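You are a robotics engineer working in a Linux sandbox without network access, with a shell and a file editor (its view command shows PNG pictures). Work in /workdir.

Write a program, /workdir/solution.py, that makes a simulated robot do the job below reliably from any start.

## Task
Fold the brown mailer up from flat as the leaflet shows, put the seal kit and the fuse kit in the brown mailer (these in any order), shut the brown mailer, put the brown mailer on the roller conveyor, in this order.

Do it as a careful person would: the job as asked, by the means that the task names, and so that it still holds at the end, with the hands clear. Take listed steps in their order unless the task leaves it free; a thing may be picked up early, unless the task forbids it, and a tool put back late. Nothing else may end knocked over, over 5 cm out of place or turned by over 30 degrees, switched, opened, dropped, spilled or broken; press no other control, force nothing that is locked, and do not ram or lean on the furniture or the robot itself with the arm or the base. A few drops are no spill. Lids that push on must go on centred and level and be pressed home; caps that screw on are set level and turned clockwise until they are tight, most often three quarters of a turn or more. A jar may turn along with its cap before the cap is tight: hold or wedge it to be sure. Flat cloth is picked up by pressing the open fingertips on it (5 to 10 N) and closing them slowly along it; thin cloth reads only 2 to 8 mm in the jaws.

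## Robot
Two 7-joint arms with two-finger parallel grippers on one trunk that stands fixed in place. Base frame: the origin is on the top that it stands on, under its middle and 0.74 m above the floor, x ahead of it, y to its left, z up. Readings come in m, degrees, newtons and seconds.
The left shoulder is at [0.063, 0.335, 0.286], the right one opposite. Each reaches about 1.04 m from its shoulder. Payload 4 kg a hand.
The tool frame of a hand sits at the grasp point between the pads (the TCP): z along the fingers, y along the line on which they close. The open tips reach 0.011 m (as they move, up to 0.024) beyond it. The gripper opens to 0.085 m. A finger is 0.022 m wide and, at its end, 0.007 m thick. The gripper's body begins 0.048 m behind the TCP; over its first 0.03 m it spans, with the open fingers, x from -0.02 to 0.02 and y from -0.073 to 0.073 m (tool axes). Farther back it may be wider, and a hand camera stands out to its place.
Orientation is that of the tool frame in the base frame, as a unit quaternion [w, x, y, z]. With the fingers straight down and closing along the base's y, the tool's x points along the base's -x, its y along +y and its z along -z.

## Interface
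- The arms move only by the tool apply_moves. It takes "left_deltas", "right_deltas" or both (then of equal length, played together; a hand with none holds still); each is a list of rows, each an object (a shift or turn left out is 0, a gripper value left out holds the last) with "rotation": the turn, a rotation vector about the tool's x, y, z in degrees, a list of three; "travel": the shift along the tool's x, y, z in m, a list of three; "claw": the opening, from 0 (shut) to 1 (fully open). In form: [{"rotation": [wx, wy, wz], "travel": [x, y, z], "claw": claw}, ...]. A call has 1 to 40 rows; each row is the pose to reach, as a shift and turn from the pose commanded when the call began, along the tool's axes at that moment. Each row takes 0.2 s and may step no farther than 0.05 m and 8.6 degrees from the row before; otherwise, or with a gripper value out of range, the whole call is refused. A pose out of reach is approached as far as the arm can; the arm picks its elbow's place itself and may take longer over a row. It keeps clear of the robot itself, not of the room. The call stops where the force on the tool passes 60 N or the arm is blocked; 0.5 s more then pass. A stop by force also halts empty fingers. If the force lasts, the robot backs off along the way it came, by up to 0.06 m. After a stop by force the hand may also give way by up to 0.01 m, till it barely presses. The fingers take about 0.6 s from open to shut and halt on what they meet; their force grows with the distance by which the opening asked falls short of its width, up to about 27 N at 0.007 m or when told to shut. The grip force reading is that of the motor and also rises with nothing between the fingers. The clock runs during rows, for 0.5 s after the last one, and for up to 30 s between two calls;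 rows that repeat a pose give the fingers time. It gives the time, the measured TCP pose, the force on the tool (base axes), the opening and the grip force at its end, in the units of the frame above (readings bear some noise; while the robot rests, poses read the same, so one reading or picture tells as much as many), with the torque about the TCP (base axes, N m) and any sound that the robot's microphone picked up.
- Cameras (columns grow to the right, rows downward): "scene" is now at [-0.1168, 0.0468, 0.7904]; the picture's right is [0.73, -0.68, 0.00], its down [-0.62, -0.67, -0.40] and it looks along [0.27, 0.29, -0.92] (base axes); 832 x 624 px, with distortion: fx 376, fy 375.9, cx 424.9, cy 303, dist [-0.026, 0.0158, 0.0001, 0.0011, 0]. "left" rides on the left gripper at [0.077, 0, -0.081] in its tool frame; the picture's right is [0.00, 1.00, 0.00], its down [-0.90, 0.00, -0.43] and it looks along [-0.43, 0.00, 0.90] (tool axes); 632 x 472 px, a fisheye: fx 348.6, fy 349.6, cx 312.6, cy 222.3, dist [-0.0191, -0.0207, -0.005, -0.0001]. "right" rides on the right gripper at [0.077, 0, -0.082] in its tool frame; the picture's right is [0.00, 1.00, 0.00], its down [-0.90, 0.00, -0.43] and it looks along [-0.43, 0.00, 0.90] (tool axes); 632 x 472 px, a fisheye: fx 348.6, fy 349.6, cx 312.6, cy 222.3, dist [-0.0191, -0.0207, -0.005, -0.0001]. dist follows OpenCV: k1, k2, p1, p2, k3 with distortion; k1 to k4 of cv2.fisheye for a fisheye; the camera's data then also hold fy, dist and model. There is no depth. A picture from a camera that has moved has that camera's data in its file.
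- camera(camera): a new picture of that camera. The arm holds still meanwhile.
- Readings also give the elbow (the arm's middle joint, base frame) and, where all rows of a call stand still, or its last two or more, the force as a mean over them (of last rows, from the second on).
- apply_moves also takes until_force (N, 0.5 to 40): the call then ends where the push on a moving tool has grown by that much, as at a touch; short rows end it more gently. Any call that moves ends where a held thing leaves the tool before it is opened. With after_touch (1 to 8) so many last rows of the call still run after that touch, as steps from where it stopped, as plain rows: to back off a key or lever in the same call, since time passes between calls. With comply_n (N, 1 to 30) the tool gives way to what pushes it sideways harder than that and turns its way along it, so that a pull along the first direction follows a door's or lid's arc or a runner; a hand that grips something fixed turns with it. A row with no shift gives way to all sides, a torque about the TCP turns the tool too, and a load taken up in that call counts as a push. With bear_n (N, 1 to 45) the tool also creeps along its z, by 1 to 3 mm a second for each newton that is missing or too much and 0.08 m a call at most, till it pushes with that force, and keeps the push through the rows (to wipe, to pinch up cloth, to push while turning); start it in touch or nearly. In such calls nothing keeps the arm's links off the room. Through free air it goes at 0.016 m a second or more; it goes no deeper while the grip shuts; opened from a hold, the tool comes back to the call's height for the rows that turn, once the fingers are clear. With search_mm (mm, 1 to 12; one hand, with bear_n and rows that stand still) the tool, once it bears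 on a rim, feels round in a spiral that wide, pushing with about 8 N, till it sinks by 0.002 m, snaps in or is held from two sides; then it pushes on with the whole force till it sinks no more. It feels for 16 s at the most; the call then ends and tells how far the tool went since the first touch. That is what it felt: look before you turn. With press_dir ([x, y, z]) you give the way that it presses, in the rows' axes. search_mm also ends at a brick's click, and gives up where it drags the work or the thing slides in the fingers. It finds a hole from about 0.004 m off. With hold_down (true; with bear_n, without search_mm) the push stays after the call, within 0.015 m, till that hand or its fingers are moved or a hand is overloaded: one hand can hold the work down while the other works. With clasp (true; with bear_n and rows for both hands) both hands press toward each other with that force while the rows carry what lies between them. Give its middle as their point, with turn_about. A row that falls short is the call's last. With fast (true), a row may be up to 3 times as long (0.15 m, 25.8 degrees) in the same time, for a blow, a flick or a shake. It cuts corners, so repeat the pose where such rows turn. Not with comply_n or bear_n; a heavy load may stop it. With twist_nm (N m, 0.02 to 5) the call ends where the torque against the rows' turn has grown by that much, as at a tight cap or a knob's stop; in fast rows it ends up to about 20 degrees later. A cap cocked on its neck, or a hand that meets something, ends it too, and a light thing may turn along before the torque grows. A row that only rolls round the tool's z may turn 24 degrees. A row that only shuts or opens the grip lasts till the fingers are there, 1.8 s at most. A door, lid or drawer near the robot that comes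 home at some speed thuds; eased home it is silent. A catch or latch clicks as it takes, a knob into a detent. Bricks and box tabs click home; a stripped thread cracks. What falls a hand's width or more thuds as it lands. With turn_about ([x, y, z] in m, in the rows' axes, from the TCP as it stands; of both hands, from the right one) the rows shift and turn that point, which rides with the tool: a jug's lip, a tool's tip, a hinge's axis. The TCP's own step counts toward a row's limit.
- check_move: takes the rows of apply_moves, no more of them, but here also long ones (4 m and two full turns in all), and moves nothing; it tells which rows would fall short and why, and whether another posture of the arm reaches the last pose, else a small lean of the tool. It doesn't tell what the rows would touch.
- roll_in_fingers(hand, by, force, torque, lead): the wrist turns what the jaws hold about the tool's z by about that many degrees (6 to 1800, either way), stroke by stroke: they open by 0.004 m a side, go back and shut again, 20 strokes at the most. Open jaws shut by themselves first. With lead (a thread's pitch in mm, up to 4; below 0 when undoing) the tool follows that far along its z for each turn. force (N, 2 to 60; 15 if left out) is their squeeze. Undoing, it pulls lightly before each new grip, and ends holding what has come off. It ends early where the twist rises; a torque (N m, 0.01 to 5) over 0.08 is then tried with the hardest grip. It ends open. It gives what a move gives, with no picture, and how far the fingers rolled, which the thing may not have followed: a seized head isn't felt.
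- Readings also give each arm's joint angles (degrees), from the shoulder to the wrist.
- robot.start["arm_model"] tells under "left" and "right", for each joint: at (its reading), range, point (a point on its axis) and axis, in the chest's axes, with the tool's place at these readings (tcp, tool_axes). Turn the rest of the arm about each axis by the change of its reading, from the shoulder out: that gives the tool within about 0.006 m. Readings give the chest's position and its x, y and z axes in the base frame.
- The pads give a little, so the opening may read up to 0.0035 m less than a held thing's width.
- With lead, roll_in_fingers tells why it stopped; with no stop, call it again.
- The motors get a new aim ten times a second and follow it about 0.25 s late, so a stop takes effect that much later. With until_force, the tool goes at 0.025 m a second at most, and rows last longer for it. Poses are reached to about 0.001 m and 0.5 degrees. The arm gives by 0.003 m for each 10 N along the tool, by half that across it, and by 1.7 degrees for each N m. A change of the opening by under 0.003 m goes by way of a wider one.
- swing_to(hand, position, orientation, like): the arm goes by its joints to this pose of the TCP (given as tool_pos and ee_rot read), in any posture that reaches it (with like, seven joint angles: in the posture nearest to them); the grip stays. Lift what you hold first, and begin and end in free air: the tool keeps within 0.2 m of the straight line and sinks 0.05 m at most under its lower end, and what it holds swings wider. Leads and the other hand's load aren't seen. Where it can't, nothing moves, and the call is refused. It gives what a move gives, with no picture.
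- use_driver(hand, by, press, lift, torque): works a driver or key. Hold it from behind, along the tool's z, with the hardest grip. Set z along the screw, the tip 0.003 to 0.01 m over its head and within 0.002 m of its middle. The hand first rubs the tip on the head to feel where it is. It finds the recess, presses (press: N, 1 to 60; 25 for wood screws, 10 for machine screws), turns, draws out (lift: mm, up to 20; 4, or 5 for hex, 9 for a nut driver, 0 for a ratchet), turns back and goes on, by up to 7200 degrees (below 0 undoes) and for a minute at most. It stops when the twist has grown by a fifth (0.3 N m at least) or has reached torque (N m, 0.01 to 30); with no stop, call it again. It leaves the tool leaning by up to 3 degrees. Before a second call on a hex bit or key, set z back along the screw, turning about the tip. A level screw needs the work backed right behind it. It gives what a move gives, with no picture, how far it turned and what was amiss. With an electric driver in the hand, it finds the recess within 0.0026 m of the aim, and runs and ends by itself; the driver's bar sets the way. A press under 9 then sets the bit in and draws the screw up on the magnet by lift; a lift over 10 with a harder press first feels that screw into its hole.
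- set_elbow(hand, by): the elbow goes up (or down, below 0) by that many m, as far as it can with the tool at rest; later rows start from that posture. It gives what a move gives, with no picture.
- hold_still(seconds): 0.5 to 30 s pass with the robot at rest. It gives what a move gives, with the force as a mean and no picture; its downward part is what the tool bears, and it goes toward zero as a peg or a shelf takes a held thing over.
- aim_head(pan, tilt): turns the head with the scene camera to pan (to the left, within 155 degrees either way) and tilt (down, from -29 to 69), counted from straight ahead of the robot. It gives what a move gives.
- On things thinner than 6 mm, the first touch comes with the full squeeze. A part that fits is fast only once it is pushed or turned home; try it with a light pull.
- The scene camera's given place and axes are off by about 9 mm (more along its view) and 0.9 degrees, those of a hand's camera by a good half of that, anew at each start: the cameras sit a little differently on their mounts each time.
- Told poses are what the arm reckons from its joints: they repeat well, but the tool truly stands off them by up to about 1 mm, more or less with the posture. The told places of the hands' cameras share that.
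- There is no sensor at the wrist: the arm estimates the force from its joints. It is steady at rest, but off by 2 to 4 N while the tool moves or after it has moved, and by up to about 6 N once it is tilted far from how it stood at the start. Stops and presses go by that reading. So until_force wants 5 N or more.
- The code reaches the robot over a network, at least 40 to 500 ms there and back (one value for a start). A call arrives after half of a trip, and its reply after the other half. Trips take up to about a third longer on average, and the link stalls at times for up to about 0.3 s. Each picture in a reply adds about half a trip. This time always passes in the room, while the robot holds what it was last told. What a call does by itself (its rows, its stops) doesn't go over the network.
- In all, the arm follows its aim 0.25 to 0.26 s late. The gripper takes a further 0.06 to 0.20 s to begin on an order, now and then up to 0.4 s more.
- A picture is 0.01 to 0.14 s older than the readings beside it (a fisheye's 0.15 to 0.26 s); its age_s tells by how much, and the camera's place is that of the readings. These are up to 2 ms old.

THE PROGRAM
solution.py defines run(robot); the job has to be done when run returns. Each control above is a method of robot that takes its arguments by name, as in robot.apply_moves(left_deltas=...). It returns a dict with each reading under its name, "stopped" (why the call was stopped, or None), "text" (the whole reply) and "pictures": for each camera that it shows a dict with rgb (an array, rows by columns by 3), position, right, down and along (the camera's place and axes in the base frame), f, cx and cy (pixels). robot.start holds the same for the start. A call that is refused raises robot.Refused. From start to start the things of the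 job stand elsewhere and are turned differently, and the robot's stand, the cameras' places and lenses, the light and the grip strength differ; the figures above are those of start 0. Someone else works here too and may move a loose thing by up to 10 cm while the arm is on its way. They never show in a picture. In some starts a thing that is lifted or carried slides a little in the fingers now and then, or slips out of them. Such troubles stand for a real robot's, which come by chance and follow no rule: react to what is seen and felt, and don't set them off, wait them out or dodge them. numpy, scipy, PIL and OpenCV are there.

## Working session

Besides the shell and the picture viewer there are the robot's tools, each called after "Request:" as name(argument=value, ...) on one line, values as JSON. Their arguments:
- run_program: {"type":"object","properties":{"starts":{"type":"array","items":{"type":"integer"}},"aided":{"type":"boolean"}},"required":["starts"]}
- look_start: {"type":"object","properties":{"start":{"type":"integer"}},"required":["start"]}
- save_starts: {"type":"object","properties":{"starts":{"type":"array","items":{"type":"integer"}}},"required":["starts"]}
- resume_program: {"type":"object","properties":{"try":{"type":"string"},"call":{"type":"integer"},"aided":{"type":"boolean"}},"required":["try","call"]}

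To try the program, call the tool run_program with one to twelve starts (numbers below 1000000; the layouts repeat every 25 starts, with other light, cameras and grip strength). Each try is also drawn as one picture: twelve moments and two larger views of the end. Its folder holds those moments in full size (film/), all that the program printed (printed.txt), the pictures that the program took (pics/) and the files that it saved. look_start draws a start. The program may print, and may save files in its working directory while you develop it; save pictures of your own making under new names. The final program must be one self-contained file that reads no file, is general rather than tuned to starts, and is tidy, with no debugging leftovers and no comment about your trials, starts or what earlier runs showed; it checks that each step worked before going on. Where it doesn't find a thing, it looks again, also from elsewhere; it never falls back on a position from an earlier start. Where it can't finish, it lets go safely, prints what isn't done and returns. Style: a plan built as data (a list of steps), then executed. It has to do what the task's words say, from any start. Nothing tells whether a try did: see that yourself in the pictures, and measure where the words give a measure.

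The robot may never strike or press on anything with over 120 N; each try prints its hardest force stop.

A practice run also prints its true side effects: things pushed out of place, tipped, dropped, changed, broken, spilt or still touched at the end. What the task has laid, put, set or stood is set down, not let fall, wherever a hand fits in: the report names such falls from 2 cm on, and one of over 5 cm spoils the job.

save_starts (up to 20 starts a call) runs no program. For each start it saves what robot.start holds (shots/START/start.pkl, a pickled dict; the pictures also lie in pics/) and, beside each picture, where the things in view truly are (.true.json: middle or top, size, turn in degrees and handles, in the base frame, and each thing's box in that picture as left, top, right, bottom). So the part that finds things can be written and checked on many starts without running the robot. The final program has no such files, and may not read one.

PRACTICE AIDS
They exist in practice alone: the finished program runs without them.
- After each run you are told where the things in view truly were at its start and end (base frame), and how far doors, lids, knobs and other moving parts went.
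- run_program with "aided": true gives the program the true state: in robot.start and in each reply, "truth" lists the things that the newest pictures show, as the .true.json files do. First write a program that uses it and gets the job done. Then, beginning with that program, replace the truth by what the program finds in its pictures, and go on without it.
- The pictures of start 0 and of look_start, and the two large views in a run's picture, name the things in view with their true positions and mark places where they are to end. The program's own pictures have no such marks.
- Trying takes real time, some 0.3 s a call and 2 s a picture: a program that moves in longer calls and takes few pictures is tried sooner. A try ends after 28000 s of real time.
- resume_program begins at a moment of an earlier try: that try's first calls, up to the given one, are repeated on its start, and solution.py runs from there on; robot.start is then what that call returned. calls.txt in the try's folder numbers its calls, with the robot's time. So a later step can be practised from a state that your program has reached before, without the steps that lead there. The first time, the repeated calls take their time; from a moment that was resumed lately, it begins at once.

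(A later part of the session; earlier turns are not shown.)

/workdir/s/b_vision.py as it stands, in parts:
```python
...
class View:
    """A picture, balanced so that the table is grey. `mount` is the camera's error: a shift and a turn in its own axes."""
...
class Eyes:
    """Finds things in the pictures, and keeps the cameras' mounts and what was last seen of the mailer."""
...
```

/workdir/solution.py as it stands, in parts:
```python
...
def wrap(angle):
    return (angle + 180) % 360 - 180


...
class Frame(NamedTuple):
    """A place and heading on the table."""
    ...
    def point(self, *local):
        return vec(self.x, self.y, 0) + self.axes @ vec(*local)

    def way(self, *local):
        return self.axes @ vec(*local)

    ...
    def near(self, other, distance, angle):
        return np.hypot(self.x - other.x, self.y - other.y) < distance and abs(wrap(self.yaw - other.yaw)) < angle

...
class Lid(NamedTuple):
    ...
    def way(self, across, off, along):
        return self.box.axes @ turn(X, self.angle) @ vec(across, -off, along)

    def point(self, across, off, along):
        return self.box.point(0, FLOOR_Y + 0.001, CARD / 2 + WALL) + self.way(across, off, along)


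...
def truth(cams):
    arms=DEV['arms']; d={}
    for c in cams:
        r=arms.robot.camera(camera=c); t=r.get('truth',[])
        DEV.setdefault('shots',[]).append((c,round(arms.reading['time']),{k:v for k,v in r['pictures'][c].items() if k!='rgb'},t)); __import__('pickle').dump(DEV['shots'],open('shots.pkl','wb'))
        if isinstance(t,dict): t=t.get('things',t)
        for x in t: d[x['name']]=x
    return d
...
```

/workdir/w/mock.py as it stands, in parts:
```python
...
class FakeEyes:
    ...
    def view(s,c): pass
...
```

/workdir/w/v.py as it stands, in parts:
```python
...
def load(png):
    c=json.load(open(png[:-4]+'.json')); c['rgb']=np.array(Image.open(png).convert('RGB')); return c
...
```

```bash
cd /workdir; cat w/mock.py; cat w/v.py; cat w/m9.py; cat w/m10.py; cat w/ed.py
```

```text
import sys,types,json,glob,traceback,itertools,numpy as np
from scipy.spatial.transform import Rotation as Rot
S=types.ModuleType('S')
for f in sorted(glob.glob('/workdir/s/[a-e]_*.py')): exec(compile(open(f).read(),f,'exec'),S.__dict__)
F=S.Frame; FAILS=[]
def soft(c,m):
    if not c and ('reach' in m or 'room' in m or 'no way' in m): FAILS.append(m)
S.expect=soft
LEAF={2:(0.442,-0.133,-93),3:(0.468,-0.208,-98),19:(0.475,-0.188,-95)}
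def board(b,L):  # balls vs leaflet (local y away from the robot)
    f=F(*L); q=(b[:,:3]-f.point(0,0,0))@f.axes; u,x,z=q.T; x=x+0.0965
    t=np.clip(x*0.49+z*0.872,0,0.305); d=np.hypot(x-0.49*t,z-0.872*t); d=np.where((x>0)&(x<0.193)&(z<x*1.78)&(z<0.265),0,d)
    v=np.min(np.hypot(d,np.maximum(0,abs(u)-0.21))-b[:,3]); return v if v!=0 else -0.05
def boxdist(b,f,hx,hy,hz):
    q=(b[:,:3]-f.point(0,0,0))@f.axes; d=np.maximum(0,np.c_[abs(q[:,0])-hx,abs(q[:,1])-hy,q[:,2]-hz]); return np.min(np.linalg.norm(d,axis=1)-b[:,3])
def layout(s):
    T={}
    for f in glob.glob(f'/workdir/shots/{s}/pics/*.true.json'):
        J=json.load(open(f)); T.update({t['name']:t for t in (J['things'] if isinstance(J,dict) else J)})
    fr=lambda t:F(*t['centre'][:2],t['yaw'])
    return fr(T['brown mailer']),{k:fr(T[k.name]) for k in (S.FUSE_KIT,S.SEAL_KIT)},F(*T['roller conveyor']['top'][:2],0)
class FakeEyes:
    def __init__(s,m,box,kits): s.m=m; s.box=box; s.kits=dict(kits); s.true=dict(kits); s.folds={}; s.packed=set()
    def find_mailer(s,expected=()): s.folds.update(expected); s.m.mailer(s.box); return s.box
    def confirm(s,h): pass
    def view(s,c): pass
    def kit_in(s,v,kit,near,d): s.true.pop(kit,0); (d<0.1) and s.true.update({kit:near}); return near
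    def place_of(s,k): s.kits[k]=s.true[k]; return s.true[k]
    def is_packed(s,k): return k not in s.true
    def is_on_conveyor(s,p): return True
class Mock:
    Refused=RuntimeError
    def __init__(s,box,kits={},conv=None,leaf=None):
        s.P={h:S.Pose(F(*S.shoulder(h)[:2],25*S.SIGN[h]).point(.34,0,.34),F(0,0,25*S.SIGN[h]).down(S.X),0) for h in S.HANDS}; s.t=0; s.start=s.reply(); s.log={}; s.q={}; s.where={}
        s.leaf,s.conv=leaf,conv; s.eyes=FakeEyes(s,box,kits); s.arms=S.Arms(s)
    def reply(s,stop=None):
        r=dict(stopped=stop,time=s.t,text='',heard='click click')
        for h,p in s.P.items():
            x,y,z,w=Rot.from_matrix(p.axes).as_quat(); r.update({h+'_tool_pos':p.p,h+'_ee_rot':[w,x,y,z],h+'_width':max(.0097,p.claw*.085),h+'_force':[0,0,0]})
        return r
    def low(s,k,v,h=None):
        if v<s.log.get(k,9):
            s.log[k]=v
            if v<0.006: s.where[k]=([f'{f.name}:{f.lineno}' for f in traceback.extract_stack() if '/s/' in f.filename and f.name not in('play','move','perform')][-2:],s.P[h].tip.round(3) if h else '')
    def mailer(s,box,folds=None,base=0):
        pts=S.placed(S.mailer_sheets(folds or s.eyes.folds),box).points+base*S.UP; b=np.c_[pts,np.zeros(len(pts))]
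        if s.leaf: s.low('M.leaf',board(b,s.leaf))
        for k in s.eyes.true: s.low('M.kit',boxdist(b,s.eyes.true[k],k.length/2,k.width/2,0.017))
        if s.conv: s.low('M.conv',boxdist(b,s.conv,0.215,0.118,0.06))
        hi=pts[pts[:,2]>0.006]
        if len(hi): s.low('M.post',min(np.hypot(np.hypot(hi[:,0]-x,hi[:,1]-y),np.maximum(0,np.maximum(hi[:,2]-t,bo-hi[:,2]))).min()-r for x,y,r,bo,t in S.POSTS))
    def check(s,hs):
        B={}
        for h,p in s.P.items():
            f=S.posture(h,p)
            if f is None: s.low(h[0]+'.reach',-1,h); return
            B[h]=S.arm_balls(h,p,f[1],f[2])
            if h in hs:
                m=S.JOINT_LIMITS-abs(f[0])
                for j in (0,3,5,6): s.low(f'{h[0]}.J{j+1}',m[j]/1000,h)
                if h in s.q and abs(s.q[h]-f[0]).max()>100: s.low(h[0]+'.JUMP',-1,h)
                s.q[h]=f[0]; L=S.JOINT_LIMITS.copy(); S.JOINT_LIMITS+=999; s.low(h[0]+'.post',S.leeway(h,p),h); S.JOINT_LIMITS[:]=L
                if s.leaf: s.low(h[0]+'.leaf',board(B[h],s.leaf),h)
                if p.tip[2]<0.06 and not (s.eyes.kits.keys()!=s.eyes.true.keys() and p.claw<0.01):
                    for k in s.eyes.kits: s.low(h[0]+'.kit',boxdist(B[h],s.eyes.kits[k],k.length/2,k.width/2,0.017),h)
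        a,b=B.values(); s.low('arms',(np.linalg.norm(a[:,None,:3]-b[None,:,:3],axis=2)-a[:,None,3]-b[None,:,3]).min(),list(hs)[0])
    def apply_moves(s,left_deltas=None,right_deltas=None,until_force=None,**kw):
        D={h:d for h,d in (('left',left_deltas),('right',right_deltas)) if d}; P0=dict(s.P)
        for k in range(len(next(iter(D.values())))):
            for h,d in D.items():
                p=P0[h]; last=s.P[h]; s.P[h]=S.Pose(p.p+p.axes@d[k]['travel'],p.axes@Rot.from_rotvec(np.radians(d[k]['rotation'])).as_matrix(),d[k]['claw'])
                assert np.linalg.norm(s.P[h].p-last.p)<0.05 and np.linalg.norm(S.turn_between(last.axes,s.P[h].axes))<8.6,'row too long'
            s.t+=.2; s.check(D)
            if until_force and s.P[h].tip[2]<0.002: return s.reply('touch')
            if until_force and len(D)==2 and abs(s.P[h].p[1])>0.3 and s.P[h].tip[2]<0.085: return s.reply('touch')
        if kw.get('bear_n')==8: d=0.45*(s.P[h].p-P0[h].p); b=s.eyes.box; s.eyes.box=F(b.x+d[0],b.y+d[1],b.yaw)
        return s.reply()
    def swing_to(s,hand,position,orientation,like=None):
        w,x,y,z=orientation; s.P[hand]=S.Pose(np.array(position),Rot.from_quat([x,y,z,w]).as_matrix(),s.P[hand].claw); s.q.pop(hand,0); s.t+=4; s.check([hand]); return s.reply()
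    def hold_still(s,seconds): s.t+=seconds; return s.reply()
    def show(s,tag,lim=0.02):
        o=' '.join(f'{k}={v*1000:.0f}' for k,v in sorted(s.log.items()) if v<(0.008 if '.J' in k else lim))
        if o or FAILS: print(f'  {tag[:22]:22s} t={s.t:4.0f}',o,*set(FAILS))
        for k,v in sorted(s.log.items()):
            if v<0.003: print('        ',k,*s.where[k])
        s.log={}; FAILS.clear()
_slide=S.slide
def slide(arms,eyes,stops):
    for a,b in zip([eyes.box]+stops,stops):
        for t in np.linspace(0,1,10): eyes.m.mailer(a.toward(b,t))
    _slide(arms,eyes,stops); eyes.m.show('  slide %.0f'%stops[-1].yaw)
S.slide=slide
def whole(n,first=0,last=99,bench=None,lim=0.02):
    box,kits,conv=layout(n); m=Mock(box,kits,conv,LEAF.get(n)); print('start',n)
    for st in S.make_plan(bench or (S.LEAFLET_BENCH if n in LEAF else S.OPEN_BENCH),kits,conv)[first:last]:
        S.perform(m.arms,m.eyes,st,False); m.show(st.says,lim)
    return m
if __name__=='__main__':
    for n in map(int,sys.argv[2:]): whole(n,0,int(sys.argv[1]))
import sys,json,pickle,glob,time,types,numpy as np,cv2
sys.path.insert(0,'/workdir/w')
from PIL import Image
V=types.ModuleType('V'); exec(''.join(open(f).read() for f in ['/workdir/s/a_core.py','/workdir/s/b_model.py','/workdir/s/b_vision.py']),V.__dict__)
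np.set_printoptions(suppress=True,precision=2,linewidth=200)
def load(png):
    c=json.load(open(png[:-4]+'.json')); c['rgb']=np.array(Image.open(png).convert('RGB')); return c
def things(p):
    T=json.load(open(p)) if isinstance(p,str) else p; T=T['things'] if isinstance(T,dict) else T
    return {t['name']:t for t in T}
def grey(p):
    a=p['rgb'].reshape(-1,3); return np.median(a[a.min(1)>60],0)
def tf(t): return V.Frame(*t['centre'][:2],t['yaw'])
def err(a,b,sym=360): return np.array([1000*(a.x-b.x),1000*(a.y-b.y),(a.yaw-b.yaw+sym/2)%sym-sym/2])
def draw(view,sheets,frame,colour,sc=2,pad=30):
    n,f,px,nm=view.outline(sheets,frame); ok=set(view.matches(sheets,frame,colour,3)[0])
    im=cv2.resize(view.picture['rgb'],None,fx=sc,fy=sc,interpolation=cv2.INTER_CUBIC)
    for p,o in zip(px,n):
        cv2.circle(im,tuple(np.int32(((p+.5)*sc-.5)*4)),3,(0,255,0) if o in ok else (255,0,0),-1,cv2.LINE_AA,2)
    if not len(n): return im
    lo=np.maximum(0,px.min(0)-pad).astype(int)*sc; hi=(px.max(0)+pad).astype(int)*sc
    return im[lo[1]:hi[1],lo[0]:hi[0]]
def sheet(ims,cols,w,h):
    W=np.zeros((h*((len(ims)+cols-1)//cols),w*cols,3),np.uint8)
    for j,im in enumerate(ims):
        k=min(1,w/im.shape[1],h/im.shape[0]); im=cv2.resize(im,None,fx=k,fy=k,interpolation=cv2.INTER_AREA)[:h,:w]
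        W[j//cols*h:j//cols*h+im.shape[0],j%cols*w:j%cols*w+im.shape[1]]=im
    Image.fromarray(W).save('/workdir/w/a.png')
Z=np.zeros(6)
F=V.Frame
NAME={'front wall':'front','back wall':'back','lid':'lid','tuck flap':'tuck'}
for sd,w in ((1,'right'),(-1,'left')):
    NAME.update({w+' front ear':('front ear',sd),w+' back ear':('back ear',sd),w+' outer wall':('outer',sd),w+' wall top':('rim',sd),w+' inner wall':('inner',sd),w+' lid wing':('wing',sd)})
def true_pose(T):
    b=tf(T['brown mailer']); d=np.zeros(2); w=0
    for k in ('front ear','back ear','outer wall','wall top','inner wall','lid wing'):
        a,c=T.get('brown mailer right '+k),T.get('brown mailer left '+k)
        if a and c:
            if k in('front ear','back ear','outer wall','lid wing'): v=np.subtract(a['pivot'],c['pivot'])[:2]; d+=v*np.linalg.norm(v)
            if abs(a['now']-c['now'])<0.3 and (k[0]=='o' or (k[0] in 'wi' and abs(a['centre'][2]-c['centre'][2])<0.001)): v=np.subtract(a['centre'],c['centre'])[:2]; d+=v*np.linalg.norm(v)
    y=np.degrees(np.arctan2(d[1],d[0])) if d.any() else b.yaw
    return b._replace(yaw=b.yaw+np.clip(V.wrap(y-b.yaw),-.5,.5))
def dataset(run):
    S=pickle.load(open(f'/workdir/runs/{run}/shots.pkl','rb')); fs=[f for f in sorted(glob.glob(f'/workdir/runs/{run}/pics/*.png'))]
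    if len(fs)>len(S): fs=[f for f in fs if '/000_' not in f][-len(S):]
    folds={n:0.0 for n in NAME.values()}; out=[]; pose=None
    for f,(c,t,cam,tr) in zip(fs,S):
        assert c in f,(f,c); T=things(tr)
        for k,n in NAME.items():
            if 'brown mailer '+k in T: folds[n]=T['brown mailer '+k]['now']
        if 'brown mailer' in T: pose=true_pose(T)
        out.append(dict(f=f,cam=c,t=t,pose=pose,folds=dict(folds),T=T))
    return out
def greys(s): return {n:grey(p) for n,p in pickle.load(open(f'/workdir/shots/{s}/start.pkl','rb'))['pictures'].items()}

class Bot:
    def __init__(s,n): s.start=pickle.load(open(f'/workdir/shots/{n}/start.pkl','rb')); s.pics=dict(s.start['pictures'])
    def camera(s,camera): return {'pictures':{camera:s.pics[camera]}}
def eyes_for(n):
    e=V.Eyes(Bot(n),None); e.views_from=lambda *a:[]; return e
def best_truth(T):
    b=tf(T['brown mailer']); loc={'tuck flap':(0,0.2432),'lid':(0,0.1648),'right inner wall':(0.182,0),'left inner wall':(-0.182,0),'front wall':(0,-0.0833),'back wall':(0,0.0833),'right outer wall':(0.1177,0),'left outer wall':(-0.1177,0),'right wall top':(0.1507,0),'left wall top':(-0.1507,0)}
    A=[(v,T['brown mailer '+k]['centre'][:2]) for k,v in loc.items() if 'brown mailer '+k in T]
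    return F(*V.least_squares(lambda x:np.concatenate([F(*x).point(*v,0)[:2]-c for v,c in A]+[x[:2]-np.array(b[:2])]),b).x) if A else b
def cheat_calibrate(e,T):
    v=e.view('scene'); tb=best_truth(T); sh=V.mailer_sheets({})
    def model(x): v.mount=x; return [(v,sh,tb)]
    e.mounts['scene']=V.fit(model,V.BROWN,Z,V.vec(*[.009]*3,*[.016]*3),(24,12,5,3,3))
from mock import *
X,Y,UP=S.X,S.Y,S.UP
def ears(w,a): return {(w+' ear',s):a for s in (1,-1)}
F0={}; F1={'front':92,**ears('front',-28)}; F2={**F1,'back':90,'lid':-41,**ears('back',-40)}
F3={**F2,**ears('front',86),**ears('back',86)}
def rolled(s): return {('outer',s):90,('rim',s):88,('inner',s):91}
F4={**F3,**rolled(1),**rolled(-1)}; F5={**F4,'tuck':74,('wing',1):94,('wing',-1):94}
def record(fn,folds,*args,box=F(0.2,0,-90)):
    m=Mock(box); m.eyes.folds=dict(folds); rec=[]
    m.arms.travel=lambda h,g:(m.P.update({h:g}),m.arms.aim.update({h:g}),check([h])); m.arms.rest=lambda *a:None
    loc=lambda p:S.Pose(box.axes.T@(p.p-box.point(0,0,0)),box.axes.T@p.axes,p.claw)
    used=set()
    def check(hs):
        used.update(hs)
        for h in hs: rec.append((h,loc(m.P[h]),loc(m.P[S.OTHER[h]]) if S.OTHER[h] in used else None))
    m.check=check; fn(m.arms,m.eyes,*args); m.arms.withdraw(); out=[]
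    for h,p,o in rec:
        if all(h!=g or np.linalg.norm(p.p-q.p)>0.015 or abs(p.axes-q.axes).max()>0.12 for g,q,_ in out): out.append((h,p,o))
    return out
def margins(rec,box,foldss,cut=-0.003,leaves=list(LEAF.values())):
    r={}; w=lambda p:S.Pose(box.point(*p.p),box.axes@p.axes,p.claw); last={}
    def low(k,v): r[k]=min(r.get(k,9),v); return v<cut
    for sh in foldss:
        pts=S.placed(sh,box).points; b=np.c_[pts,np.zeros(len(pts))]; hi=pts[pts[:,2]>0.006]
        if leaves and low('Mleaf',min(board(b,L) for L in leaves)): return r
        if len(hi) and low('Mpost',min(np.hypot(np.hypot(hi[:,0]-x,hi[:,1]-y),np.maximum(0,np.maximum(hi[:,2]-t,bo-hi[:,2]))).min()-rr for x,y,rr,bo,t in S.POSTS)): return r
    for h,p,o in rec[::7]+rec:
        q=w(p); f=S.posture(h,q)
        if f is None: return {'reach':-1}
        if low(h[0],S.leeway(h,q)): return r
        B=S.arm_balls(h,q,f[1],f[2])
        if leaves and low('leaf',min(board(B,L) for L in leaves)): return r
        low('J7'+h[0],9); last.setdefault(h,[]).append(f[0][6])
        if o:
            g=S.OTHER[h]; o=w(o); k=S.posture(g,o)
            if k is None: return {'reach':-1}
            A=S.arm_balls(g,o,k[1],k[2])
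            if low('arms',(np.linalg.norm(A[:,None,:3]-B[None,:,:3],axis=2)-A[:,None,3]-B[None,:,3]).min()+0.004): return r
    for h,v in last.items():
        if np.ptp(v)>250: return {'wrap':-1}
    return {k:v for k,v in r.items() if v<9}
def search(name,rec,foldss,xs=np.arange(0.15,0.42,0.025),ys=np.arange(-0.05,0.33,0.035),yaws=range(-180,180,15),n=6):
    sh=[S.mailer_sheets(f) for f in foldss]
    res=sorted(((min(m.values()),b,m) for b in itertools.product(xs,ys,yaws) for m in [margins(rec,F(*b),sh)]),key=lambda t:-t[0])
    good=[r for r in res if r[0]>0.006]; print(name,len(rec),'good',len(good),'yaws',sorted({r[1][2] for r in good}))
    seen=[]
    for v,b,m in res:
        if v<-0.002 or len(seen)>=n: break
        if all(abs(S.wrap(b[2]-y))>14 for y in seen): seen.append(b[2]); print('    ',np.round(b,3),{k:round(x*1000) for k,x in m.items()})
    return {r[1]:r[0] for r in res}
JOBS={}
for h in S.HANDS:
    JOBS['front',h]=lambda h=h:(record(S.raise_front_wall,F0,h),[F0,{'front':60},{'front':120},F1])
    JOBS['back',h]=lambda h=h:(record(S.raise_back_wall,F1,h),[F1,{**F1,'back':60},F2])
    for s in (1,-1):
        JOBS['ears',h,s]=lambda h=h,s=s:(record(S.fold_ears,F2,h,s),[F2])
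        JOBS['side',h,s]=lambda h=h,s=s:(record(S.fold_side,F3,h,s),[F3,{**F3,('outer',s):45}])
        JOBS['tuck',h,s]=lambda h=h,s=s:(record(S.crease_tuck,F4,h,s),[F4])
        JOBS['wing',h,s]=lambda h=h,s=s:(record(S.crease_wing,{**F4,'tuck':74},h,s),[{**F4,'tuck':74}])
        JOBS['shut',h,s]=lambda h=h,s=s:(record(S.shut_lid,F5,h,s),[F5])
if __name__=='__main__':
    import pickle
    out={}
    for k,j in JOBS.items():
        if k[0] in sys.argv[1:]: out[k]=search(str(k),*j()); sys.stdout.flush()
    pickle.dump(out,open('/tmp/st_'+sys.argv[1]+'.pkl','wb'))
from m9 import *
def table(job,yaws,xs,ys,detail=None):
    rec,fs=JOBS[job](); sh=[S.mailer_sheets(f) for f in fs]
    print(job,'yaws',yaws,'cols y',np.round(ys,3))
    for x in xs:
        row=[]
        for y in ys:
            ms=[margins(rec,F(x,y,a),sh,cut=-0.02) for a in yaws]; k,v=min(((k,v) for m in ms for k,v in m.items()),key=lambda t:t[1]); row.append(f'{k[:5]:>5}{max(-99,round(v*1000)):4d}')
        print(f'{x:.3f}',' '.join(row))
if __name__=='__main__':
    xs=np.arange(0.23,0.43,0.025); ys=np.arange(0.2,0.35,0.025)
    table(('front','right'),(-101,-90,-79),xs,ys); table(('front','left'),(-101,-90,-79),xs,ys)
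def sub(p,*pairs):
    p='/workdir/s/'+p if '/' not in p else p
    s=open(p).read()
    for a,b in pairs:
        assert s.count(a)==1,(p,a,s.count(a)); s=s.replace(a,b)
    open(p,'w').write(s)
def cut(p,a,b,new=''):
    p='/workdir/s/'+p; s=open(p).read(); i=s.index(a); j=s.index(b,i) if b else len(s); open(p,'w').write(s[:i]+new+s[j:])
```

```bash
cd /workdir; ls shots/2 shots/2/pics; python3 -c "
import json
t=json.load(open('shots/2/pics/000_scene.true.json'))
print(type(t))
for x in (t if isinstance(t,list) else t['things']): print(x)
"; ls runs | tail -8
```

```text
shots/2:
pics
start.pkl

shots/2/pics:
000_left.json
000_left.png
000_left.true.json
000_right.json
000_right.png
000_right.true.json
000_scene.json
000_scene.png
000_scene.true.json
<class 'dict'>
{'name': 'brown mailer', 'centre': [0.007, -0.169, 0.002], 'size': [0.176, 0.108, 0.003], 'yaw': -101.0, 'tilt': 0, 'foot_top_z': [0.0, 0.003], 'box': [397, 339, 493, 416]}
{'name': 'seal kit', 'centre': [0.086, 0.112, 0.009], 'size': [0.095, 0.052, 0.017], 'yaw': -26.0, 'tilt': 0, 'foot_top_z': [0.0, 0.017], 'box': [293, 390, 322, 442]}
{'name': 'brown mailer inside', 'top': [0.011, -0.169, 0.003], 'size': [0.132, 0.081], 'yaw': -101.0}
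{'name': 'fuse kit', 'centre': [0.235, 0.134, 0.009], 'size': [0.08, 0.046, 0.017], 'yaw': -106.0, 'tilt': 0, 'foot_top_z': [0.0, 0.017], 'box': [248, 344, 291, 376]}
{'name': 'roller conveyor', 'top': [0.165, -0.575, 0.05], 'size': [0.216, 0.43], 'yaw': -90.0}
{'name': 'leaflet', 'centre': [0.442, -0.133, 0.133], 'size': [0.42, 0.193, 0.265], 'yaw': -93.0, 'tilt': 0, 'foot_top_z': [0.0, 0.265], 'box': [186, 102, 428, 306]}
{'name': 'fourteenth dispatch roller', 'centre': [0.366, -0.575, 0.038], 'moves': 'turns', 'axis': [0.0, 1.0, 0.0], 'pivot': [0.366, -0.575, 0.038], 'now': 0.0, 'shut_open': [0.0, 360.0], 'box': [462, 163, 515, 195]}
{'name': 'thirteenth dispatch roller', 'centre': [0.335, -0.575, 0.038], 'moves': 'turns', 'axis': [0.0, 1.0, 0.0], 'pivot': [0.335, -0.575, 0.038], 'now': 0.0, 'shut_open': [0.0, 360.0], 'box': [470, 172, 520, 203]}
{'name': 'twelfth dispatch roller', 'centre': [0.304, -0.575, 0.038], 'moves': 'turns', 'axis': [0.0, 1.0, 0.0], 'pivot': [0.304, -0.575, 0.038], 'now': 0.0, 'shut_open': [0.0, 360.0], 'box': [477, 181, 526, 212]}
{'name': 'eleventh dispatch roller', 'centre': [0.273, -0.575, 0.038], 'moves': 'turns', 'axis': [0.0, 1.0, 0.0], 'pivot': [0.273, -0.575, 0.038], 'now': 0.0, 'shut_open': [0.0, 360.0], 'box': [484, 190, 526, 220]}
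{'name': 'tenth dispatch roller', 'centre': [0.242, -0.575, 0.038], 'moves': 'turns', 'axis': [0.0, 1.0, 0.0], 'pivot': [0.242, -0.575, 0.038], 'now': 0.0, 'shut_open': [0.0, 360.0], 'box': [492, 204, 524, 229]}
{'name': 'ninth dispatch roller', 'centre': [0.211, -0.575, 0.038], 'moves': 'turns', 'axis': [0.0, 1.0, 0.0], 'pivot': [0.211, -0.575, 0.038], 'now': 0.0, 'shut_open': [0.0, 360.0]}
{'name': 'eighth dispatch roller', 'centre': [0.18, -0.575, 0.038], 'moves': 'turns', 'axis': [0.0, 1.0, 0.0], 'pivot': [0.18, -0.575, 0.038], 'now': 0.0, 'shut_open': [0.0, 360.0], 'box': [570, 201, 580, 215]}
{'name': 'seventh dispatch roller', 'centre': [0.149, -0.575, 0.038], 'moves': 'turns', 'axis': [0.0, 1.0, 0.0], 'pivot': [0.149, -0.575, 0.038], 'now': 0.0, 'shut_open': [0.0, 360.0], 'box': [568, 210, 589, 230]}
{'name': 'sixth dispatch roller', 'centre': [0.118, -0.575, 0.038], 'moves': 'turns', 'axis': [0.0, 1.0, 0.0], 'pivot': [0.118, -0.575, 0.038], 'now': 0.0, 'shut_open': [0.0, 360.0], 'box': [565, 218, 598, 246]}
{'name': 'brown mailer tuck flap', 'centre': [0.246, -0.216, 0.002], 'handles': [[0.264, -0.219, 0.002]], 'moves': 'turns', 'axis': [-0.19, -0.98, 0.0], 'pivot': [0.22, -0.211, 0.002], 'now': -0.0, 'shut_open': [90.0, 0.0], 'box': [375, 264, 437, 300]}
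033_start22
034_start14
034_start21
034_start22
035_start14
036_start14
037_start21
038_start21
```

```bash
cd /workdir; ls runs/038_start21; ls runs/038_start21/pics | wc -l; wc -l runs/038_start21/calls.txt; tail -5 runs/038_start21/calls.txt | cut -c1-200; grep -c camera runs/038_start21/calls.txt; cat old/exp_old.py | head -60
```

```text
calls.txt
film
film.png
pics
printed.txt
shots.pkl
solution.py
50
508 runs/038_start21/calls.txt
504 1156.2 s apply_moves
505 1160.1 s swing_to
506 1161.1 s apply_moves
507 1161.2 s camera
508 1161.3 s camera
85
S1=Frame(0.19,0,-46); S2=Frame(0.19,0,-134); S3=Frame(0.2,0,-90); MID=Frame(0.205,0,-90)
def S4(m): return Frame(0.2,-0.04*m,-90+30*m)
KITS={'fuse kit':0.046,'seal kit':0.052}
PARK={1:[(0.165,-0.262),(0.175,-0.34)],-1:[(0.175,0.345),(0.30,0.345)]}
def hold_far(arms,box,hand,side): press_down(arms,hand,box.point(-0.04*side,0,CARD),box.down(-side*X,-10*side),0)
def free(arms,worker): arms.rest(worker); let_go(arms,OTHER[worker]); arms.rest(OTHER[worker])
def s_front(arms,box,hand):
    press_down(arms,OTHER[hand],*front_wall_hold(box),30); raise_front_wall(arms,box,hand); DEBUG('front',hand); free(arms,hand)
def s_back(arms,box,hand='left'):
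    press_down(arms,OTHER[hand],box.point(0,-0.018,CARD),box.down(-Y,0,-15),1,30); raise_back_wall(arms,box,hand); DEBUG('back',hand); free(arms,hand)
def s_slide(arms,box,stops): hand=slide(arms,box,stops); arms.rest(hand); DEBUG('slid')
def s_side(arms,box,side,ears,roll):
    hand='right' if side>0 else 'left'
    press_down(arms,OTHER[hand],box.point((-0.04 if roll else -0.02)*side,0.01,CARD),box.down(-side*X-0.75*Y,(-6 if roll else 0)*side,4),0)
    if ears: fold_ears(arms,box,hand,side); DEBUG('ears',hand)
    if roll:
        raise_side(arms,box,hand,side); DEBUG('up',hand); roll_side(arms,box,hand,side); DEBUG('roll',hand); latch_side(arms,box,hand,side)
    free(arms,hand)
def lid_now(box): DEBUG('w'); return Lid(box,DEV['known'].get('lid',-41)+DEV['known'].get('B',88)-90)
def s_tuck(arms,box,side=-1):
    hand='left' if side>0 else 'right'
    crease_tuck(arms,lid_now(box),hand,side); DEBUG('tuck free',hand); arms.rest(hand); arms.rest(OTHER[hand])
def s_wing(arms,box,side):
    lid=lid_now(box); hand='right' if side>0 else 'left'
    press_down(arms,OTHER[hand],box.point(-0.035*side,-0.016,CARD),box.down(-side*X+0.2*Y,-7*side,-2),0); crease_wing(arms,lid,hand,side); DEBUG('wing free',hand); free(arms,hand)
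def s_kit(arms,find,width,targets,base,into):
    for _ in range(3):
        height=0.085 if into else 0.03
        grip,kit,target=choose_grip(find(),width,targets,*(((0,),(0,)) if into else ((0,-15,15,-30,30,-42),(0,-0.02,0.02))),base,height); arms.rest(OTHER[grip.hand],75)
        arms.travel(grip.hand,grip.pose(kit,0.1,width+0.02))
        try: return move_kit(arms,grip,kit,target,width,base,height)
        except Trouble as e:
            print('RETRY',e); arms.move(grip.hand,arms.aim[grip.hand].shifted(0.1*UP)); arms.rest(grip.hand)
def s_shut(arms,box,m):
    lid=lid_now(box); holder='right' if m>0 else 'left'; hand=OTHER[holder]; tool=box.down(m*X,29*m,24)
    press_down(arms,holder,box.point(m*0.0845,-0.01,0.0625)+tool@vec(FINGER_HALF_WIDTH,0,0),tool,0,20); shut_lid(arms,lid,hand,m); DEBUG('shut',hand); free(arms,hand); DEBUG('end')
def s_park(arms,m,find):
    order=sorted(KITS,key=lambda n:find(n).y*m)
    for n,spot in zip(order,PARK[m][::-1]): s_kit(arms,lambda:find(n),KITS[n],[Frame(*spot,y) for y in (0,180)],0,False)
    for h in HANDS: arms.rest(h)
def s_drag(arms,goal):
    for _ in range(8):
        box=true_frame(('scene',)); need=vec(goal[0]-box.x,goal[1]-box.y,0); print('drag',box)
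        if front_wall_room(box,'left')>0.015: break
        shift=need/0.45; shift*=min(1,0.16/np.linalg.norm(shift))
        hand='right' if box.y>0 else 'left'; drag(arms,hand,box.point(0,0,CARD)-0.27*shift,shift); arms.rest(hand)
    return box
def look(n='brown mailer'): return true_frame(('scene','left','right'),n)
def probe(arms):
    box=look(); hand='left'; print(box)
    press_down(arms,'right',*front_wall_hold(box),30)
    mv=arms.move
    def slow(h,*poses,**k):
        for p in poses:
            mv(h,p,**k)
            if arms.aim[h].tip[2]<0.045 and (box.axes.T@(arms.aim[h].tip-box.point(0,0,0)))[1]>-0.13:
                d=truth(('left',)); f=d.get('brown mailer front wall',{}); print('tip',(box.axes.T@(arms.measured(h).tip-box.point(0,0,0))*1000).round(1),'e',(box.axes.T@(arms.measured(h).p-arms.aim[h].p)*1000).round(1),'F',(box.axes.T@arms.force(h)).round(),'H',(box.axes.T@arms.force('right')).round(),(arms.measured('right').tip*1000).round(1),f.get('now'),f.get('centre'),arms.width(h))
    flap = Flap(arms, hand, box.child(0, -FLOOR_Y), WALL)
    arms.move=slow; flap.get_under()
    arms.move(hand, *[flap.lifting(*(polar(a, WALL) + vec(0, CARD / 2)), min(22, 0.6 * (a - 10)), (a - 10) / 30, 0.009) for a in range(20, 41, 10)], step=0.004, twist=3)
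```

```bash
cd /workdir; cp s/dev.py old/dev_old.py; cat > s/dev.py <<'EOF'


# ================================================================ DEV HOOKS (not in the final build)
import pickle as _pk, traceback as _tb, time as _tm
np.set_printoptions(suppress=True,precision=4,linewidth=200)
DEV=dict(LAST=99,CHEAT=True,T={},folds={},shots=[],t=0.0,pose=None,shown={})
_LOG=open('log.txt','w')
def log(*a): print(f"{DEV['t']:6.0f}",*a,file=_LOG,flush=True)
NAME={'front wall':'front','back wall':'back','lid':'lid','tuck flap':'tuck'}
for _s,_w in ((1,'right'),(-1,'left')):
    NAME.update({_w+' front ear':('front ear',_s),_w+' back ear':('back ear',_s),_w+' outer wall':('outer',_s),_w+' wall top':('rim',_s),_w+' inner wall':('inner',_s),_w+' lid wing':('wing',_s)})
def short(n): return n if isinstance(n,str) else ''.join(w[0] for w in n[0].split())+'+-'[n[1]<0]
def _tf(t): return Frame(*t['centre'][:2],t['yaw'])
def _true_pose(T):
    b=_tf(T['brown mailer']); d=np.zeros(2)
    for k in ('front ear','back ear','outer wall','lid wing'):
        a,c=T.get('brown mailer right '+k),T.get('brown mailer left '+k)
        if a and c: v=np.subtract(a['pivot'],c['pivot'])[:2]; d+=v*np.linalg.norm(v)
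    y=np.degrees(np.arctan2(d[1],d[0])) if d.any() else b.yaw
    return b._replace(yaw=b.yaw+np.clip(wrap(y-b.yaw),-.5,.5))
def _err(a,b,sym=360): return 'e(%.1f %.1f %.1f)'%(1000*(a.x-b.x),1000*(a.y-b.y),(a.yaw-b.yaw+sym/2)%sym-sym/2) if a and b else 'e?'
def _f(a): return '(%.3f %.3f %.1f)'%tuple(a) if a else 'None'
def _where(): return '<'.join(f'{f.name}:{f.lineno}' for f in _tb.extract_stack()[::-1] if f.name not in('_where','call','play','move','note','feel','expect','_expect','<lambda>','perform','_perform','persist','run','_run') and 'solution' in f.filename)[:70]
def _take(truth):
    T={t['name']:t for t in (truth['things'] if isinstance(truth,dict) else truth)}
    DEV['T'].update(T)
    for k,n in NAME.items():
        if 'brown mailer '+k in T: DEV['folds'][n]=T['brown mailer '+k]['now']
    if 'brown mailer' in T: DEV['pose']=_true_pose(T)
def _changes():
    o=''
    for n,v in DEV['folds'].items():
        if abs(v-DEV['shown'].get(n,0))>2.5: o+=f' {short(n)}={v:.0f}'; DEV['shown'][n]=v
    p=DEV['pose']
    if p and not p.near(DEV['shown'].get('pose',Frame(9,9,0)),0.002,1): o+=' at'+_f(p); DEV['shown']['pose']=p
    if DEV['T'].get('brown mailer',{}).get('tilt',0)>1: o+=' tilt %s'%DEV['T']['brown mailer']['tilt']
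    return o
class Proxy:
    def __init__(s,r): s._r=r; s.start=r.start; s.Refused=r.Refused; s.n=0
    def __getattr__(s,name):
        def call(**k):
            s.n+=1
            try: r=getattr(s._r,name)(**k)
            except s.Refused as e: log('  REFUSED',name,str(e)[:150],_where()); raise
            DEV['t']=r.get('time',DEV['t'])
            if r.get('truth'): _take(r['truth'])
            if name=='camera':
                c=k['camera']; DEV['shots'].append((c,round(DEV['t']),{a:v for a,v in r['pictures'][c].items() if a!='rgb'},r.get('truth',[])))
            if r.get('heard'): log('  heard',r['heard'],_where())
            if r.get('stopped') and not ('until_force' in k and 'grown' in str(r['stopped'])+'grown'): log('  stop',str(r['stopped'])[:110],_where())
            for a,v in r.items():
                if 'reach' in a or 'clear' in a: log('  !',a[:30],str(v)[:110],_where())
            ch=_changes()
            if ch: log(f'   #{s.n}',name[:6],_where()[:40],'|',ch)
            return r
        return call
def _patch(owner,name):
    def deco(fn):
        old=owner[name] if isinstance(owner,dict) else getattr(owner,name)
        new=lambda *a,**k:fn(old,*a,**k)
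        owner.__setitem__(name,new) if isinstance(owner,dict) else setattr(owner,name,new)
    return deco
G=globals()
@_patch(G,'expect')
def _expect(old,c,m):
    if not c: log('  EXPECT',m,_where())
    return old(c,m)
@_patch(Eyes,'find_mailer')
def _find(old,e,expected=()):
    t0=_tm.process_time(); b=old(e,expected); TF=DEV['folds']
    bad={n:(round(v),round(TF[n])) for n,v in e.folds.items() if n in TF and (abs(v-TF[n])>4 or n in dict(expected))}
    log('  find',_f(b),_err(b,DEV['pose']),' '.join(f'{short(n)}={a}/{c}' for n,(a,c) in bad.items()),'cpu%.1f'%(_tm.process_time()-t0))
    for n,(a,c) in bad.items():
        if abs(a-c)>9:
            log('  BADFOLD',short(n),a,c)
            if DEV['CHEAT']: e.folds[n]=c
    return b
@_patch(Eyes,'confirm')
def _confirm(old,e,hand):
    seen=[]; ag=View.agreement
    def spy(v,*a): r=ag(v,*a); seen.append(tuple(map(int,r))); return r
    View.agreement=spy
    try: old(e,hand)
    except Trouble:
        if DEV['pose'] and DEV['pose'].near(e.box,0.004,2):
            log('  FALSE ALARM')
            if not DEV['CHEAT']: raise
        else: raise
    finally: View.agreement=ag; log('  confirm',*seen,_err(e.box,DEV['pose']))
_kit_in=Eyes.kit_in
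def _kit(view,kit,near,d):
    p=_kit_in(view,kit,near,d); t=DEV['T'].get(kit.name); log('  kit',view.camera,kit.name,_f(p),_err(p,t and _tf(t),180)); return p
Eyes.kit_in=staticmethod(_kit)
@_patch(Eyes,'find_conveyor')
def _conv(old,e):
    p=old(e); t=DEV['T'].get('roller conveyor'); log('  conveyor',_f(p),t and t['top']); return p
@_patch(Eyes,'calibrate')
def _cal(old,e,n):
    t0=_tm.process_time(); old(e,n); log('  mounts',*[f'{c} {(m[:3]*1000).round(1)} {np.degrees(m[3:]).round(2)}' for c,m in e.mounts.items()],'cpu%.0f'%(_tm.process_time()-t0))
for _n in ('is_packed','is_on_conveyor','leaflet_ahead'):
    @_patch(Eyes,_n)
    def _b(old,*a,_n=_n): r=old(*a); log('  '+_n,r); return r
@_patch(Flap,'get_under')
def _under(old,f):
    h=f.hinge; old(f); log('  edge felt %.1f mm'%(1000*(f.hinge.point(0,0,0)-h.point(0,0,0))@h.way(0,1,0)))
@_patch(G,'make_plan')
def _plan(old,*a): return old(*a)[:DEV['LAST']]
@_patch(G,'perform')
def _perform(old,arms,eyes,step,again):
    log(f'== #{arms.robot.n}',step.says,step.args[:2] if step.folds else '','AGAIN' if again else '')
    try: return old(arms,eyes,step,again)
    finally:
        _pk.dump(DEV['shots'],open('shots.pkl','wb'))
        _pk.dump(dict(n=arms.robot.n,box=tuple(eyes.box),folds=eyes.folds,mounts=eyes.mounts,greys=eyes.greys,kits={k.name:tuple(v) for k,v in eyes.kits.items()}),open(f'eyes_{arms.robot.n}.pkl','wb'))
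@_patch(G,'run')
def _run(old,robot):
    if robot.start.get('truth'): _take(robot.start['truth'])
    try: old(Proxy(robot))
    except Exception: log(_tb.format_exc()); raise
    finally: _pk.dump(DEV['shots'],open('shots.pkl','wb')); log('END')
EOF
cat > s/opt.py <<'EOF'
DEV.update(LAST=3)
EOF
cat > w/mk <<'EOF'
cd /workdir; if [ "$1" = final ]; then cat s/a_*.py s/b_*.py s/c_*.py s/d_*.py s/e_*.py > solution.py; else cat s/a_*.py s/b_*.py s/c_*.py s/d_*.py s/e_*.py s/dev.py s/opt.py > solution.py; fi; python3 -m py_compile solution.py
EOF
sh w/mk; cd /tmp && python3 -c "
exec(open('/workdir/solution.py').read()); print(run)"
```

```text
<function _patch.<locals>.deco.<locals>.<lambda> at 0x7f7f19a29760>
```

```bash
cd /workdir; cat > s/opt.py <<'EOF'
DEV.update(LAST=3)
@_patch(G,'make_plan')
def _plan2(old,bench,kits,conveyor): return old(bench,kits,conveyor)[:0 if conveyor.y<0 else 99]
EOF
sh w/mk
```

```text
(no output)
```

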